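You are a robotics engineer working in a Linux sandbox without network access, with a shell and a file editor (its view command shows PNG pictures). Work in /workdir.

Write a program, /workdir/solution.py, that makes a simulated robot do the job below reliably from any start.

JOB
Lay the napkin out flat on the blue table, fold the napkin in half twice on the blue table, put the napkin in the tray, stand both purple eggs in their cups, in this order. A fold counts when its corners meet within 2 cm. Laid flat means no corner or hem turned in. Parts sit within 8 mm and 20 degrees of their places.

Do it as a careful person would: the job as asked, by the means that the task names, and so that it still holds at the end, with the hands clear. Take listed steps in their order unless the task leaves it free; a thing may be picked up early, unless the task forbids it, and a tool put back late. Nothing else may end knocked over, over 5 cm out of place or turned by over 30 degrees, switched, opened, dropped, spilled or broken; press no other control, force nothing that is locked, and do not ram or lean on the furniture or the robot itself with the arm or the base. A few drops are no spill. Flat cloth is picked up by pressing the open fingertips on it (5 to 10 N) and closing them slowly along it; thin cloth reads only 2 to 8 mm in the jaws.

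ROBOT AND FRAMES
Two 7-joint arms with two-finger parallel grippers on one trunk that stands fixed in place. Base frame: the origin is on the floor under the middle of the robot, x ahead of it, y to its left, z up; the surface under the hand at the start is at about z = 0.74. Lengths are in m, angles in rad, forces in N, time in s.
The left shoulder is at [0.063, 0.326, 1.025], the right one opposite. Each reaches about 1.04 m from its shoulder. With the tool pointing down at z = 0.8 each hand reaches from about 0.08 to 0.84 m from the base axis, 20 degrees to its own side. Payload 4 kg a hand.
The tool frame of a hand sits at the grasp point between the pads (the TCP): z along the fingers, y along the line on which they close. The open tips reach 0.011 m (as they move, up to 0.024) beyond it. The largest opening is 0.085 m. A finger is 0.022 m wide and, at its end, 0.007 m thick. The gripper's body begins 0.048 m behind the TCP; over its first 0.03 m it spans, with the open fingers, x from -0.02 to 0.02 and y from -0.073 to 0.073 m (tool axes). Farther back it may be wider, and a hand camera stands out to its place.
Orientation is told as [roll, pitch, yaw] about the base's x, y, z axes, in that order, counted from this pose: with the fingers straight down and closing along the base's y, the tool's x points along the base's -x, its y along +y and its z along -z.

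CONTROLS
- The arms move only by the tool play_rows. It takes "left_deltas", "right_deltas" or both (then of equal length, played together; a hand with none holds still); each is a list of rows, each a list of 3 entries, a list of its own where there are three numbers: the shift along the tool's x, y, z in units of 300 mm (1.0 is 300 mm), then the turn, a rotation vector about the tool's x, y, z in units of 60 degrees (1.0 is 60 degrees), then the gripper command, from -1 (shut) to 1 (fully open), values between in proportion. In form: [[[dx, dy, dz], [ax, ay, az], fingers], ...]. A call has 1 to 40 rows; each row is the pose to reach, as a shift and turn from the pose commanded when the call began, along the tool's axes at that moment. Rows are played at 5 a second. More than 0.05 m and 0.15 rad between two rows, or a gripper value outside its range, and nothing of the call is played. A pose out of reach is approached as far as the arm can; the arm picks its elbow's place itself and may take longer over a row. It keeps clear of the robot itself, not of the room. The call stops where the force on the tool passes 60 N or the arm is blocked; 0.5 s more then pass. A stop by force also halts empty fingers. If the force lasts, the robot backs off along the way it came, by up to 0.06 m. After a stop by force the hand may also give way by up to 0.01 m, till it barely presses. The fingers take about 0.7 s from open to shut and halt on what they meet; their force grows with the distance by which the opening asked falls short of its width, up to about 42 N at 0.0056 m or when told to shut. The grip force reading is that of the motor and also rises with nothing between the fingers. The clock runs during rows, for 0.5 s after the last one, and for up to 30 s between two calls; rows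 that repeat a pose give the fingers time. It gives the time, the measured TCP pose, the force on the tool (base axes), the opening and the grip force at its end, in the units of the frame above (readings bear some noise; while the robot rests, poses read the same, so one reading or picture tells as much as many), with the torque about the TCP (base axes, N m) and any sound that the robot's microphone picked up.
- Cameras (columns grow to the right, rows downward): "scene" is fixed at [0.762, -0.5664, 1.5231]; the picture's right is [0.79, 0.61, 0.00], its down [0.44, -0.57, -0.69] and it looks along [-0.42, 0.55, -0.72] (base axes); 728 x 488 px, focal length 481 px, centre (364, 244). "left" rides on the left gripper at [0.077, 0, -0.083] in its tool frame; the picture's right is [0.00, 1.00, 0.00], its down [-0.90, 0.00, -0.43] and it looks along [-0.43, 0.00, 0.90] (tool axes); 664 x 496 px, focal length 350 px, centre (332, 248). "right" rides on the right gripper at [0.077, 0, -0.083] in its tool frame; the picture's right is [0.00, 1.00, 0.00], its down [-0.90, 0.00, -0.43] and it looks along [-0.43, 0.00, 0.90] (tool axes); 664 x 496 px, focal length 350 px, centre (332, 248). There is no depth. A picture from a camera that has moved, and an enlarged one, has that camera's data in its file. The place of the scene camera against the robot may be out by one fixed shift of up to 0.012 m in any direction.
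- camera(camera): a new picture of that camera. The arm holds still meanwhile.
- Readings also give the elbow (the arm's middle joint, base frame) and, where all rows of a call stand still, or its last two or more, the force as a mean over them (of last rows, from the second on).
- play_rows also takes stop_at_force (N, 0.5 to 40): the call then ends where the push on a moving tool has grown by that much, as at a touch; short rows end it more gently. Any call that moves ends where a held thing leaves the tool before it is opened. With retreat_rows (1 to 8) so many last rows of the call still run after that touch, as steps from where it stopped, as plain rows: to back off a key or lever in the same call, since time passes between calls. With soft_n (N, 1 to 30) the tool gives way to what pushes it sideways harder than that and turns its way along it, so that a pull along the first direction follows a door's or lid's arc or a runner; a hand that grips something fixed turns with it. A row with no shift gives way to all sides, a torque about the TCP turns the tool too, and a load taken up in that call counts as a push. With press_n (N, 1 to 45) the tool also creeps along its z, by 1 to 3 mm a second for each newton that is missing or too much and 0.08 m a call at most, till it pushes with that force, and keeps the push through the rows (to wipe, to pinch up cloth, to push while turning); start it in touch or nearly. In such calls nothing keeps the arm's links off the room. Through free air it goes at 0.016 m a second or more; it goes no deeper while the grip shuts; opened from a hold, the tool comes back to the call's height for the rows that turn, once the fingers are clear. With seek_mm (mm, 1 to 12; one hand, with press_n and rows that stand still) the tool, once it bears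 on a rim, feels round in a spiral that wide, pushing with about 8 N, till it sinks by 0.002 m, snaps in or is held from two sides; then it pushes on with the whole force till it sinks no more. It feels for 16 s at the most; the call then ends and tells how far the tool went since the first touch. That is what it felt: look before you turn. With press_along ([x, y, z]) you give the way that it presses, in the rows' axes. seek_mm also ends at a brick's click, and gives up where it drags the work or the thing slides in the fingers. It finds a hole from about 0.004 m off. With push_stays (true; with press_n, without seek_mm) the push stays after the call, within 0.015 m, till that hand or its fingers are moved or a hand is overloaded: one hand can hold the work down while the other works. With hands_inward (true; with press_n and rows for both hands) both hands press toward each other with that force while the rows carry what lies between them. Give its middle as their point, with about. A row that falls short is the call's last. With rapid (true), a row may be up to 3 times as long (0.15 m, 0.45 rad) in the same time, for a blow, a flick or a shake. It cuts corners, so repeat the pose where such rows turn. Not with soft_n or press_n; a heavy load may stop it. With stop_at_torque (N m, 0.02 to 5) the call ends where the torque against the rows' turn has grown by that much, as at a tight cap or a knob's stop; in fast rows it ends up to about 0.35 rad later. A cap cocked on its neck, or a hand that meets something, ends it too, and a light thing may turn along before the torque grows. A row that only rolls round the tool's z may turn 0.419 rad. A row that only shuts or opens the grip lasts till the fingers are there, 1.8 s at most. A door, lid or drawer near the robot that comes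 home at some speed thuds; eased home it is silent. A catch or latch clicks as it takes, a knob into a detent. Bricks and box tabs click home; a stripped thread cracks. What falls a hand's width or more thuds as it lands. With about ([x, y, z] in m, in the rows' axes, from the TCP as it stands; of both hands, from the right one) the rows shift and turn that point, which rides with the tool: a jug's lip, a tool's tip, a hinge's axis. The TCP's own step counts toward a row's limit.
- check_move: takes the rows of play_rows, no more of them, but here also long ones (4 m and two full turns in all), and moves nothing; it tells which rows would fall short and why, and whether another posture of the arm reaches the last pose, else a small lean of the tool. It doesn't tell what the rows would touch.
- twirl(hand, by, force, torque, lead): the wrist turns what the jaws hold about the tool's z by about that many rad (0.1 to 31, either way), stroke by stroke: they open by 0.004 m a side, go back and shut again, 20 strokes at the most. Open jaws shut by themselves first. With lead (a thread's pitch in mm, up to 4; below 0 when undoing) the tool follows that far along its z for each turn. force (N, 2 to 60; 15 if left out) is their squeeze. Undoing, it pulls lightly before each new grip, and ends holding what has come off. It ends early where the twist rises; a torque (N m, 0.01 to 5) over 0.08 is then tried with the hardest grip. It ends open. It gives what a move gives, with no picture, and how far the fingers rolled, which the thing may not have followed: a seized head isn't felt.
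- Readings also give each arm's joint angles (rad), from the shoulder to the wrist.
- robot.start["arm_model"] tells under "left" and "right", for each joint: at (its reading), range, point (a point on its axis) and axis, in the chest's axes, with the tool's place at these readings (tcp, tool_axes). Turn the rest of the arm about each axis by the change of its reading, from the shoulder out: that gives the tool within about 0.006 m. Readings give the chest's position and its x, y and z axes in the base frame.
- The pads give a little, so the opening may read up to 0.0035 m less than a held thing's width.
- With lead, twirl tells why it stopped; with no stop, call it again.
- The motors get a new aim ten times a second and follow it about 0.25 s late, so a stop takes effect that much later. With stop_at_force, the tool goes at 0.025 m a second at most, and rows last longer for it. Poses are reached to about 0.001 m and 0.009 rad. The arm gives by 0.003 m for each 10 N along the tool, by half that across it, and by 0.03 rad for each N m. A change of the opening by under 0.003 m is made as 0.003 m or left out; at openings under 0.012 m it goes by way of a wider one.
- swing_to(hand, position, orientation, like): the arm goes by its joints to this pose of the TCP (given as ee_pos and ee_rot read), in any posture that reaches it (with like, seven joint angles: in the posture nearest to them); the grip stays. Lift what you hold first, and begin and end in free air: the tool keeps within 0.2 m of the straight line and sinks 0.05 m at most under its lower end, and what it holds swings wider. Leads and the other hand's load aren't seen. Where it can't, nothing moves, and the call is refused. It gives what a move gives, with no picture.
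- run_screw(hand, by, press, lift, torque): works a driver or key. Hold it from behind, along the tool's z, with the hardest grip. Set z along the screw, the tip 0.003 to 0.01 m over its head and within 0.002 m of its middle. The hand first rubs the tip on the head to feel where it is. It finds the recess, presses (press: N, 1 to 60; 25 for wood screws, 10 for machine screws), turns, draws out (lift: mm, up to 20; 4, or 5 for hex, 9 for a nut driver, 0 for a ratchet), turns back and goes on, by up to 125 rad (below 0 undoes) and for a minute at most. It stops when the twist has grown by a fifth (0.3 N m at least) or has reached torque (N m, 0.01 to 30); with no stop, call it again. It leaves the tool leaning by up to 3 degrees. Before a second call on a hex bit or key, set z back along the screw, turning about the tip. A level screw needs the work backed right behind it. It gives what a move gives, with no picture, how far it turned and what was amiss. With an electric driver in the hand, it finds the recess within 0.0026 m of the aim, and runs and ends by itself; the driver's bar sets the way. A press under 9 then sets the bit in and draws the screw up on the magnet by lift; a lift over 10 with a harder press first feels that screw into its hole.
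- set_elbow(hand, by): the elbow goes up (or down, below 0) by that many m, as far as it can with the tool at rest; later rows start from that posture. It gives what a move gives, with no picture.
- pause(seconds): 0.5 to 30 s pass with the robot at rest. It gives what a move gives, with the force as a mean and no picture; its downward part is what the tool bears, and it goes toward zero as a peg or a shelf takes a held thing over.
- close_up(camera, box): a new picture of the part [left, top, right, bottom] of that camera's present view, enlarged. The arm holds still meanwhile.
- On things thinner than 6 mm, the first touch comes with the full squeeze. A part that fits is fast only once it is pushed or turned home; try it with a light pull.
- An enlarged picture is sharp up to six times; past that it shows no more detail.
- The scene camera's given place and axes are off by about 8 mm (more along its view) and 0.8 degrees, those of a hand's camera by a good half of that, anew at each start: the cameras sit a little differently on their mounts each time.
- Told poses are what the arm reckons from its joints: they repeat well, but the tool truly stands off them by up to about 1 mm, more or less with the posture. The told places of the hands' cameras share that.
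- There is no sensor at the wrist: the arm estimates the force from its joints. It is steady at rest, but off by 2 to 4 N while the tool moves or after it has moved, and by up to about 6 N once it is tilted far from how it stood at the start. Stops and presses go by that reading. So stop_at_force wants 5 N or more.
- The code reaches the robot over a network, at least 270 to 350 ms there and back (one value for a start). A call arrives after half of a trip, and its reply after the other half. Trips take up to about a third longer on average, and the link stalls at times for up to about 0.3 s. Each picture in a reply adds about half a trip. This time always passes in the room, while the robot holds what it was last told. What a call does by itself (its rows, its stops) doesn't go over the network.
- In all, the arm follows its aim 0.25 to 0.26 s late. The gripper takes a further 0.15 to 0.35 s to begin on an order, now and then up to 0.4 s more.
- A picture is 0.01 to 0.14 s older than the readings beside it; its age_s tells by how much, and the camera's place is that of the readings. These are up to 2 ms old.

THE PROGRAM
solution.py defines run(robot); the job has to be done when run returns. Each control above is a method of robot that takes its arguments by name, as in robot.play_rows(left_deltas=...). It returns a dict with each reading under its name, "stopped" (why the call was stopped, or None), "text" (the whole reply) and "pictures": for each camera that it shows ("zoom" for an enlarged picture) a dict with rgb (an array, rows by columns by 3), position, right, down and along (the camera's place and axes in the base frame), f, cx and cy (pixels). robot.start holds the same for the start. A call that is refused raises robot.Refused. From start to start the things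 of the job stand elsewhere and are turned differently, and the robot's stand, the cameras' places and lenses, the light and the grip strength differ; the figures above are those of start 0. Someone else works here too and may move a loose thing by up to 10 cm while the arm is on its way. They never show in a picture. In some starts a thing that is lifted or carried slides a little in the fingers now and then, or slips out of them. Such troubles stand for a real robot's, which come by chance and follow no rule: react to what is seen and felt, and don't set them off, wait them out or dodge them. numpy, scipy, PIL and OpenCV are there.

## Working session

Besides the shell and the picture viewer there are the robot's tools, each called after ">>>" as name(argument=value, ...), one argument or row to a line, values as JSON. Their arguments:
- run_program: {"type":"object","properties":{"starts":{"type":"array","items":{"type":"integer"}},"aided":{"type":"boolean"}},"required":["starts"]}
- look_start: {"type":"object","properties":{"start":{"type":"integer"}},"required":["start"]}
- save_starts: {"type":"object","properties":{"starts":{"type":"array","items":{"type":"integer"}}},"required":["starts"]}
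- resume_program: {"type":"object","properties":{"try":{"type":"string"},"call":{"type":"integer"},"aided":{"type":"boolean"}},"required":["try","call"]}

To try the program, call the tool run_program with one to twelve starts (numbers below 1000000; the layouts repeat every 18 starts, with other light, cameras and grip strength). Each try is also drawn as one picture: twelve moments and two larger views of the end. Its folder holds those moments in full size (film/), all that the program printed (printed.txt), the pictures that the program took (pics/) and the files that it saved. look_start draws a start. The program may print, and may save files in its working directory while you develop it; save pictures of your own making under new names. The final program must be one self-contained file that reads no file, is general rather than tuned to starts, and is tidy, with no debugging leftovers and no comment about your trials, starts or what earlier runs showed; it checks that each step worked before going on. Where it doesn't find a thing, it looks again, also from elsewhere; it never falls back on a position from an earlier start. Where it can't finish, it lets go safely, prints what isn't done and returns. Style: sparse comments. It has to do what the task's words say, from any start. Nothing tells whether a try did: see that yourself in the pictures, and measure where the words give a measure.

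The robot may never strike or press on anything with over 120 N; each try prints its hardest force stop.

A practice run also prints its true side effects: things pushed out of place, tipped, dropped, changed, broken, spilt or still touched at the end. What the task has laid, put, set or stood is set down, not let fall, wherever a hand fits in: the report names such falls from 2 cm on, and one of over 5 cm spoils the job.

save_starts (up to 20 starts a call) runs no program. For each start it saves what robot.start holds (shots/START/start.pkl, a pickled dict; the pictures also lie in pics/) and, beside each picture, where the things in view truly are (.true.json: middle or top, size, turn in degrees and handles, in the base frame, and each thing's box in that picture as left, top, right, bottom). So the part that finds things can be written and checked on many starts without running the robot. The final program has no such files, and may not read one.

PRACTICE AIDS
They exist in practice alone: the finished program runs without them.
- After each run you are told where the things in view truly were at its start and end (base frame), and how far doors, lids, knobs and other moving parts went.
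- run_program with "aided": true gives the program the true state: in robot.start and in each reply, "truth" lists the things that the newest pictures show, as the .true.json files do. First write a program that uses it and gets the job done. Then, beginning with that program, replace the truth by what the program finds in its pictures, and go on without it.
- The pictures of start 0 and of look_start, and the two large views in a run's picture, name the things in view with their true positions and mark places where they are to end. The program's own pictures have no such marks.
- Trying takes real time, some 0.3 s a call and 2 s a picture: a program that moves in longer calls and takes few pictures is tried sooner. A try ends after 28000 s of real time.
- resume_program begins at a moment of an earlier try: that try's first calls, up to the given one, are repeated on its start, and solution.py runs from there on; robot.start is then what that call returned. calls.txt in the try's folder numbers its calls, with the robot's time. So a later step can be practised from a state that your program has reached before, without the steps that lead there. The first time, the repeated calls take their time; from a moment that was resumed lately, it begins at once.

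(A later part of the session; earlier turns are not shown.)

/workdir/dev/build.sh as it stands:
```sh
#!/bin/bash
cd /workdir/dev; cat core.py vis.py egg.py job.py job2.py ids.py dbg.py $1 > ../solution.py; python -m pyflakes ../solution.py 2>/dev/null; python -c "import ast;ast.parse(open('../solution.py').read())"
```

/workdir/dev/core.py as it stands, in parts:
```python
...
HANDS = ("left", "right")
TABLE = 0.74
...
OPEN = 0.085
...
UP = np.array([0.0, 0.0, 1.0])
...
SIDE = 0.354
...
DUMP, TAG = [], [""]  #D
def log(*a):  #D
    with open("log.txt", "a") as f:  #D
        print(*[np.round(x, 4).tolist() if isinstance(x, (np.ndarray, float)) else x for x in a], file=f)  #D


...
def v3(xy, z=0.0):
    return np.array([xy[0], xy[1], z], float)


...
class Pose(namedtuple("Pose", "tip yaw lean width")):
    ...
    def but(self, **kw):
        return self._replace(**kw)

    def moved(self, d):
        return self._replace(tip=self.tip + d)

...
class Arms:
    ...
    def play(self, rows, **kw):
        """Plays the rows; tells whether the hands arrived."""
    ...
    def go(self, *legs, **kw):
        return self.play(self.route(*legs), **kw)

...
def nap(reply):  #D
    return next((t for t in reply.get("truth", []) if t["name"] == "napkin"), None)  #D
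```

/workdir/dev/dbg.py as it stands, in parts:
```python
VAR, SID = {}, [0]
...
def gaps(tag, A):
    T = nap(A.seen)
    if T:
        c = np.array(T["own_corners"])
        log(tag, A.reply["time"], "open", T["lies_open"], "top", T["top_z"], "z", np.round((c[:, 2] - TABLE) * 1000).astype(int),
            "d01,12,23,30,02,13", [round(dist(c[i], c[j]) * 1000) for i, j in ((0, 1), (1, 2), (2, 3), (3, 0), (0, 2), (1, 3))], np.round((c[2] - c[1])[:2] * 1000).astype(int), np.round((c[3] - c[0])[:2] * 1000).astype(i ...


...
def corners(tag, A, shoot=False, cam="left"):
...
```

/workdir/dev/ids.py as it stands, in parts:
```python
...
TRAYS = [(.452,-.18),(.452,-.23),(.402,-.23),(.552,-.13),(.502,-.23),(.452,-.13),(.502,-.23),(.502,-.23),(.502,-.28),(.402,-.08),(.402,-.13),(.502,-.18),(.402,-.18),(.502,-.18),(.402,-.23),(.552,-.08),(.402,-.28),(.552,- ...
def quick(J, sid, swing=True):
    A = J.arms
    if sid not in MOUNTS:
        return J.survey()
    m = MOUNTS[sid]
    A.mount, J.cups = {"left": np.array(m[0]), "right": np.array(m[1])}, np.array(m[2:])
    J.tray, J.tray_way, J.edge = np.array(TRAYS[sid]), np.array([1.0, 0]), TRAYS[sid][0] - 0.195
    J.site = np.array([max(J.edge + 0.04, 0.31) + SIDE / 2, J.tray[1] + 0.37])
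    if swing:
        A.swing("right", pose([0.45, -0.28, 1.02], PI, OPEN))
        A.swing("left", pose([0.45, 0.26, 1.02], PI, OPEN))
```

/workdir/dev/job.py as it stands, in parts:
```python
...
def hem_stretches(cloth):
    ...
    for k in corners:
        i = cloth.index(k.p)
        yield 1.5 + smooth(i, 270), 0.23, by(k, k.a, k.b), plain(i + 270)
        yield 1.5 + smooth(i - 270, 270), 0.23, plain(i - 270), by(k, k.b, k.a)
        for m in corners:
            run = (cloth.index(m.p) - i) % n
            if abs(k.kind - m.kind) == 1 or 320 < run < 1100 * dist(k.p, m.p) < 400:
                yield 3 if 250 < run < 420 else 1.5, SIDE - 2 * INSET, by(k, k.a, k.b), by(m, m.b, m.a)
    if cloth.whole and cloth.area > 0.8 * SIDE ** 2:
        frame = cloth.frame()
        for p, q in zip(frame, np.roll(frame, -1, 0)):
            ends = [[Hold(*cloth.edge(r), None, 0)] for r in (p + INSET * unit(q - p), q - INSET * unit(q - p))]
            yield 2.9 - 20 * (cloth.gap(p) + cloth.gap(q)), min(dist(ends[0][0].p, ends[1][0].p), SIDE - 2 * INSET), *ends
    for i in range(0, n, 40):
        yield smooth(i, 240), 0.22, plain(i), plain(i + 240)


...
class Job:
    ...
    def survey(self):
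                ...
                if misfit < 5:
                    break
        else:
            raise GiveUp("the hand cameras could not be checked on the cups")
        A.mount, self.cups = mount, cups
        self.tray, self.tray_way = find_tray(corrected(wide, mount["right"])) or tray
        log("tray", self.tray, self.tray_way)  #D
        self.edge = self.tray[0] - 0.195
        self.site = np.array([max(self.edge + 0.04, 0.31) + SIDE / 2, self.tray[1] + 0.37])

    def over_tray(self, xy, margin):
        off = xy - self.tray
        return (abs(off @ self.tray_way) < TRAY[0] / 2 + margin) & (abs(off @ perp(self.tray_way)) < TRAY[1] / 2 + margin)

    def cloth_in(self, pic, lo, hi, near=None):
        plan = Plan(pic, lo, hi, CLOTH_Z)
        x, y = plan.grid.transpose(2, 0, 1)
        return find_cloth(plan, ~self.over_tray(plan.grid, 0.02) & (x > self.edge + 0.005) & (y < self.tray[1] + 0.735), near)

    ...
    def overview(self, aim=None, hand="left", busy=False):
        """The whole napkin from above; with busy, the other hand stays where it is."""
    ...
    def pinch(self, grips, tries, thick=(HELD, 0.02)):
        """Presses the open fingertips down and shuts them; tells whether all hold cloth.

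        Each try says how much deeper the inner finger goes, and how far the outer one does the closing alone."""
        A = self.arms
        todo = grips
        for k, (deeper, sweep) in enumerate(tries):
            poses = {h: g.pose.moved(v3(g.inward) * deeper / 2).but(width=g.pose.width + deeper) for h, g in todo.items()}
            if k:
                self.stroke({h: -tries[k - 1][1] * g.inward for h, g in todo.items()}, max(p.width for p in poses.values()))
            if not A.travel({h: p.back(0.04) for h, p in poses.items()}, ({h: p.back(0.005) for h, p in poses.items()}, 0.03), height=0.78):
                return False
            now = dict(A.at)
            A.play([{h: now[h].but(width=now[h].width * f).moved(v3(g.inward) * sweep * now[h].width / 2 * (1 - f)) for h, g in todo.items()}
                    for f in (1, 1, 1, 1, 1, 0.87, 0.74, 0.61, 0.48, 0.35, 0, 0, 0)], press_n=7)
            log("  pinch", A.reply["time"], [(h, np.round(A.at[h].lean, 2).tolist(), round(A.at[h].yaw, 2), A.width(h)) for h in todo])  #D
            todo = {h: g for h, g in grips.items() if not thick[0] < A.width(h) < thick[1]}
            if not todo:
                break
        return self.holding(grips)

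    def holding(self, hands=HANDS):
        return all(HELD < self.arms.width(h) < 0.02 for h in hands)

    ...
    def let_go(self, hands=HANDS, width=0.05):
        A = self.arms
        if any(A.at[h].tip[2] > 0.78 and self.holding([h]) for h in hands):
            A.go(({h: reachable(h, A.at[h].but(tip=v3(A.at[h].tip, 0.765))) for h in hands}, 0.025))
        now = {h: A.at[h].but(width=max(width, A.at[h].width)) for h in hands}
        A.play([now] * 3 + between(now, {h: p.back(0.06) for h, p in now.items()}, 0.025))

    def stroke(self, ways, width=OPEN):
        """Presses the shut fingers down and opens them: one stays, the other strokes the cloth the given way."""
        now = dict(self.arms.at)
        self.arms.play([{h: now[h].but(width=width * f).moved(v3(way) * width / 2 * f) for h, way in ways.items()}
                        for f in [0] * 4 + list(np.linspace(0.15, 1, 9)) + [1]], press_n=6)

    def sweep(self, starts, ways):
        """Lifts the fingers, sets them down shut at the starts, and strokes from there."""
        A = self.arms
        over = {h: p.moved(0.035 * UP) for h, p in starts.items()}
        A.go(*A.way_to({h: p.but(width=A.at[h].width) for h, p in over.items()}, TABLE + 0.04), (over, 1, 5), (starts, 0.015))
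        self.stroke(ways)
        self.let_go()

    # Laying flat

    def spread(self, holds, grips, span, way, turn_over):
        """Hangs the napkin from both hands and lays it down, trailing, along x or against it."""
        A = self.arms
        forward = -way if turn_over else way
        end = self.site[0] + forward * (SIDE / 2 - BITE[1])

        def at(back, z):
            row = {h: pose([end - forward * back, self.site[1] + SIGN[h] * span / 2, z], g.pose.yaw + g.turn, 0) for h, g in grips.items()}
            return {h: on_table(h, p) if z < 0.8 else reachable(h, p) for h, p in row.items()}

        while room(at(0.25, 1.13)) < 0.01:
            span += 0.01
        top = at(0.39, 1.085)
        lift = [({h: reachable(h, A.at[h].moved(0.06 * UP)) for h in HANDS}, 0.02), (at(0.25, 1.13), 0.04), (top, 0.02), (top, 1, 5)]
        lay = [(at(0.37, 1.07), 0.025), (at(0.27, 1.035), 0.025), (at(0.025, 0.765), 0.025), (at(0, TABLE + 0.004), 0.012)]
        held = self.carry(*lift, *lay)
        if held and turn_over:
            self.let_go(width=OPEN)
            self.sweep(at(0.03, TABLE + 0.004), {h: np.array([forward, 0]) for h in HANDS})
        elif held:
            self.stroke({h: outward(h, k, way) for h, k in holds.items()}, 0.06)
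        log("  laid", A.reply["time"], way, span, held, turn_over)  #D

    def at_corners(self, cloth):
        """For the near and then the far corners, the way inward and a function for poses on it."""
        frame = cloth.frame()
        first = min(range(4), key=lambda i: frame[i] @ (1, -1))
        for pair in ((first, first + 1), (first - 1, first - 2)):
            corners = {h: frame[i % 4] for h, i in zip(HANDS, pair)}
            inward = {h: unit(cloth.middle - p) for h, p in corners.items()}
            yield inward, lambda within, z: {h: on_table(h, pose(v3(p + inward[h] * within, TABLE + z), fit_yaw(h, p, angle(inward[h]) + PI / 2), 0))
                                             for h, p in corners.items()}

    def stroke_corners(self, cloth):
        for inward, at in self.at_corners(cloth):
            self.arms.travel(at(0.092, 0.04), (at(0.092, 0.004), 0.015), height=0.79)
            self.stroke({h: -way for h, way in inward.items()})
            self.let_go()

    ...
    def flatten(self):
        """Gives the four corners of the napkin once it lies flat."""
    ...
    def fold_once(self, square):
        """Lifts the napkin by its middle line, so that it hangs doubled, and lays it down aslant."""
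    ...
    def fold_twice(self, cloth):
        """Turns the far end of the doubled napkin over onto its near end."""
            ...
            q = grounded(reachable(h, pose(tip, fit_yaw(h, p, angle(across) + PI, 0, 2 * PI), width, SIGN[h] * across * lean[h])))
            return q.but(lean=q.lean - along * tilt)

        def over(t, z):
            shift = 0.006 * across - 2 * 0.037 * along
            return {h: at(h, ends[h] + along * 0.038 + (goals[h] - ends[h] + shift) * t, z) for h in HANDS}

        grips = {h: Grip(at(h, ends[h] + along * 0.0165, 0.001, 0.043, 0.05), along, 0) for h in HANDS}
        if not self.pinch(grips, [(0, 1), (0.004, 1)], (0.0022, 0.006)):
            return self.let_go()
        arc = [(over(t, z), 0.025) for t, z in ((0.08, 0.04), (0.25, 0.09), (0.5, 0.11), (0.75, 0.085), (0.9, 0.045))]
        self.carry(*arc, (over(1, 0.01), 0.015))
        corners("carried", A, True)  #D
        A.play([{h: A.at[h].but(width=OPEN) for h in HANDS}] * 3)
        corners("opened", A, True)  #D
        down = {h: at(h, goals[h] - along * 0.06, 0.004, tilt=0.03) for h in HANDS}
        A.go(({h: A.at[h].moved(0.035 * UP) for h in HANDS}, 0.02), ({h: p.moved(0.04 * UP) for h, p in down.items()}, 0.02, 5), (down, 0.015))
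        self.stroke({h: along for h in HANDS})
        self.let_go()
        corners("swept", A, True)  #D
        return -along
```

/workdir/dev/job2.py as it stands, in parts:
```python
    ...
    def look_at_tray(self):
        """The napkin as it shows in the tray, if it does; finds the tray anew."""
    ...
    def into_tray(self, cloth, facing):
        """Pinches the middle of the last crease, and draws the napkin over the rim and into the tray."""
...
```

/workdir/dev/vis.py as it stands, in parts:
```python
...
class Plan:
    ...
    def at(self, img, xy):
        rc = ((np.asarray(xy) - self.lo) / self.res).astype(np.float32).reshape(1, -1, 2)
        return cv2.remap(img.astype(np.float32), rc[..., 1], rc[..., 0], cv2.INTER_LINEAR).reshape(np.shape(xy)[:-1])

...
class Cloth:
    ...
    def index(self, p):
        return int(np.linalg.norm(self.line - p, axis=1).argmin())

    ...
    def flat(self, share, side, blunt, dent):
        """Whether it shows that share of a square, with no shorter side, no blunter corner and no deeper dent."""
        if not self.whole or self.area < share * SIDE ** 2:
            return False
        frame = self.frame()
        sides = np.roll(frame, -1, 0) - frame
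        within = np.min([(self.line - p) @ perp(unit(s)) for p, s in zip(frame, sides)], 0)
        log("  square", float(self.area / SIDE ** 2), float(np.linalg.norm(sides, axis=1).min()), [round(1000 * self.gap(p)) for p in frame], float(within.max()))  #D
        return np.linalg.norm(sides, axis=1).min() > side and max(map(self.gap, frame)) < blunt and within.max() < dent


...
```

View /workdir/w/m.png

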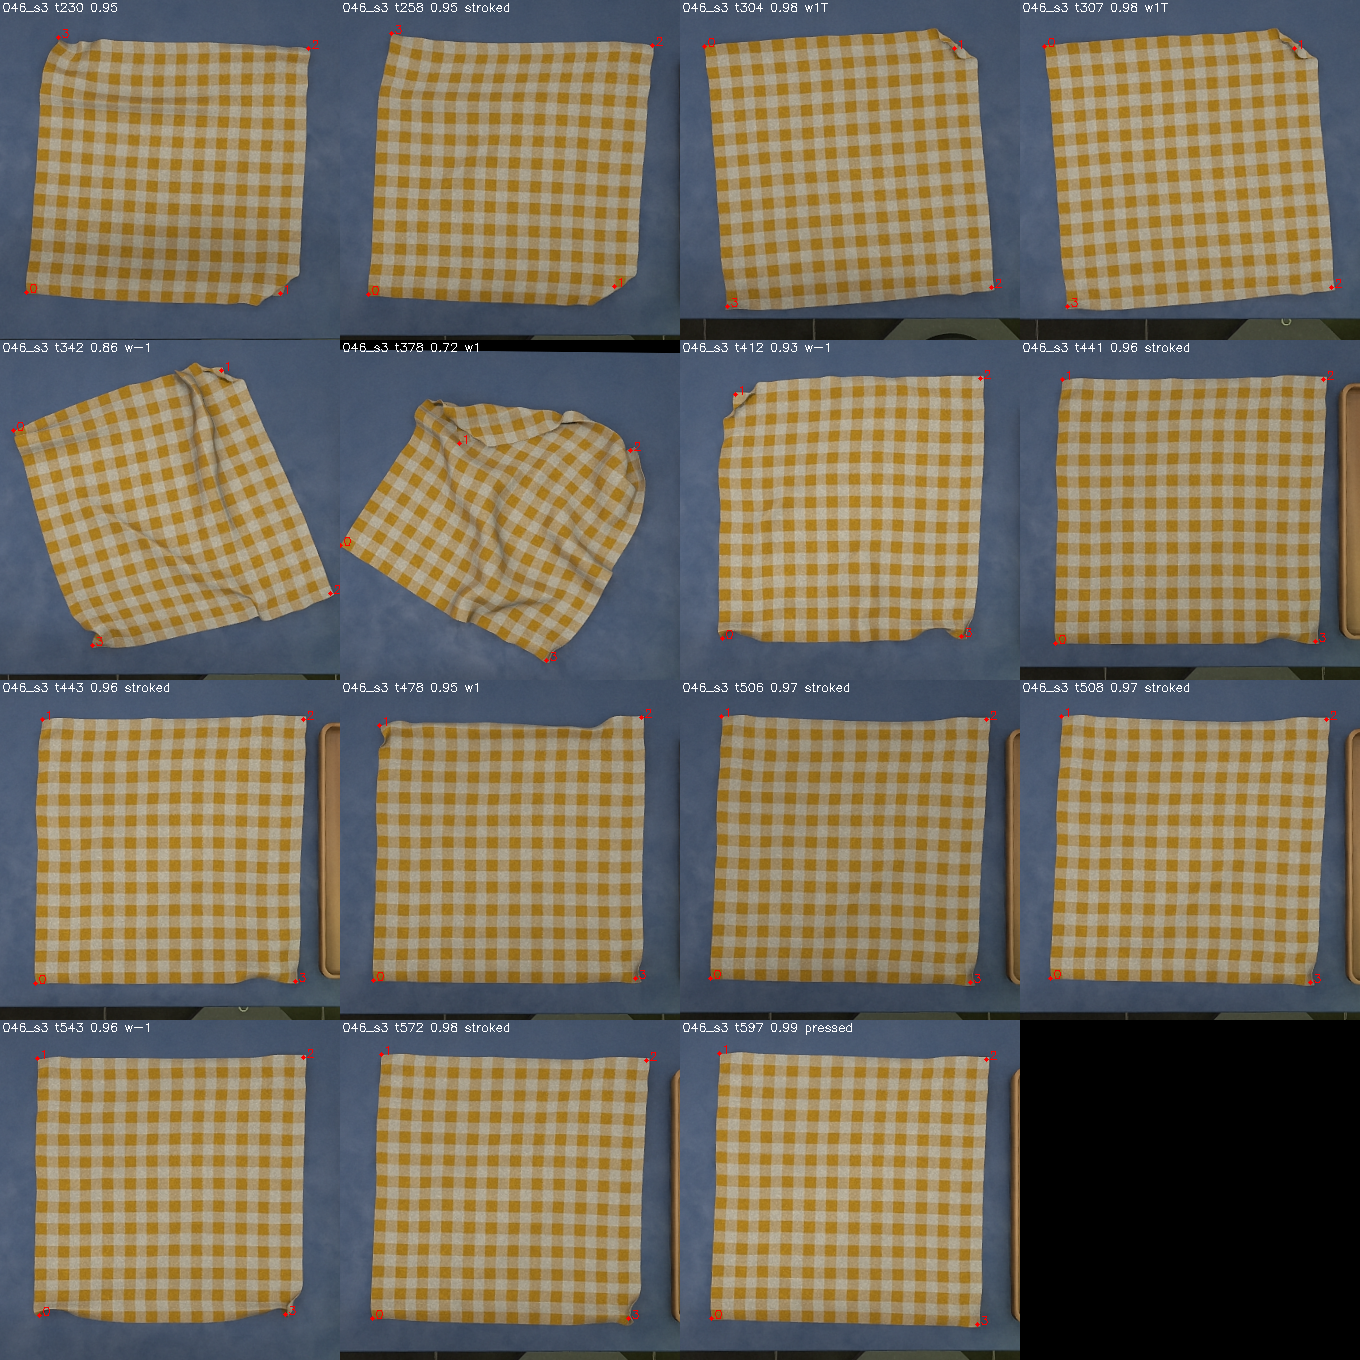

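```bash
cd /workdir/dev; python - <<'E'
s=open('job.py').read()
a=s.index("    def stroke(self"); b=s.index("    # Laying flat")
s=s[:a]+'''    def stroke(self, ways, width=OPEN, in_turn=False):
        """Presses the shut fingers down and opens them: one stays, the other strokes the cloth the given way."""
        now = dict(self.arms.at)
        parts = {h: np.clip((np.arange(14 + 11 * in_turn) - 3 - 11 * in_turn * k) / 9, 0, 1) for k, h in enumerate(ways)}
        self.arms.play([{h: now[h].but(width=width * f).moved(v3(ways[h]) * width / 2 * f) for h, f in zip(ways, row)}
                        for row in zip(*parts.values())], press_n=6)

    def sweep(self, starts, way):
        """Sets the fingers down shut at the starts and sweeps from there, with the moving finger a little raised."""
        A = self.arms
        starts = {h: p.but(lean=p.lean - 0.03 * way) for h, p in starts.items()}
        A.go(({h: A.at[h].but(tip=v3(A.at[h].tip, TABLE + 0.045)) for h in starts}, 0.02),
             ({h: p.moved(0.04 * UP) for h, p in starts.items()}, 0.02, 5), (starts, 0.015))
        self.stroke({h: way for h in starts})
        self.let_go()

'''+s[b:]
s=s.replace('''            self.let_go(width=OPEN)
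            self.sweep(at(0.03, TABLE + 0.004), {h: np.array([forward, 0]) for h in HANDS})''','''            A.play([{h: A.at[h].but(width=OPEN) for h in HANDS}] * 3)
            self.sweep(at(0.03, TABLE + 0.004), np.array([forward, 0]))''')
s=s.replace('"""For the near and then the far corners, the way inward and a function for poses on it."""','"""For each pair of opposite corners, the ways inward and a function for poses on them."""')
s=s.replace("for pair in ((first, first + 1), (first - 1, first - 2)):","for pair in ((first, first + 2), (first - 1, first + 1)):")
s=s.replace("self.stroke({h: -way for h, way in inward.items()})","self.stroke({h: -way for h, way in inward.items()}, in_turn=True)")
a=s.index("        down = {h: at(h, goals[h] - along * 0.06"); b=s.index('        corners("swept"')
s=s[:a]+"        self.sweep({h: at(h, goals[h] - along * 0.06, 0.004) for h in HANDS}, along)\n"+s[b:]
s=s.replace('''        if not self.pinch(grips, [(0, 1), (0.004, 1)], (0.0022, 0.006)):
            return self.let_go()
''','''        if not self.pinch(grips, [(0, 1)], (0.0022, 0.006)):
            self.stroke({h: -along for h in HANDS}, 0.06)
            return self.let_go()
''')
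s=s.replace('''            if not todo:
                break
        return self.holding(grips)''','''            if not todo:
                return True
        return False''')
s=s.replace("~self.over_tray(plan.grid, 0.02)","~self.over_tray(plan.grid, 0.016)").replace("self.tray[1] + 0.37]","self.tray[1] + 0.38]")
s=s.replace("if cloth.whole and cloth.area > 0.8","if cloth.area > 0.8")
open('job.py','w').write(s)
s=open('vis.py').read()
s=s.replace("if not self.whole or self.area < share","if self.area < share")
open('vis.py','w').write(s)
s=open('ids.py').read()
s=s.replace("J.tray[1] + 0.37]","J.tray[1] + 0.38]")
open('ids.py','w').write(s)
E
cat > m2.py <<'E'


def main(robot):
    J = Job(robot); A = J.arms
    quick(J, SID[0])
    J.fold_once(J.flatten())
    for _ in range(3):
        TAG[0] = "fold1"
        cloth = J.overview()
        gaps("FOLD1", A)
        facing = J.fold_twice(cloth) if 0.45 < cloth.area / SIDE ** 2 < 0.6 else None
        if facing is not None:
            break
    else:
        return
    J.look_at_tray()
    TAG[0] = "fold2"
    cloth = J.overview()
    gaps("FOLD2", A)
    J.into_tray(cloth, facing)
    TAG[0] = "tray"
    J.look_at_tray()
    gaps("TRAY", A)
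    log("PLACE", np.array(nap(A.seen)["centre"][:2]) - TRAYS[SID[0]], J.tray - TRAYS[SID[0]])
E
./build.sh m2.py
```

```text
(no output)
```

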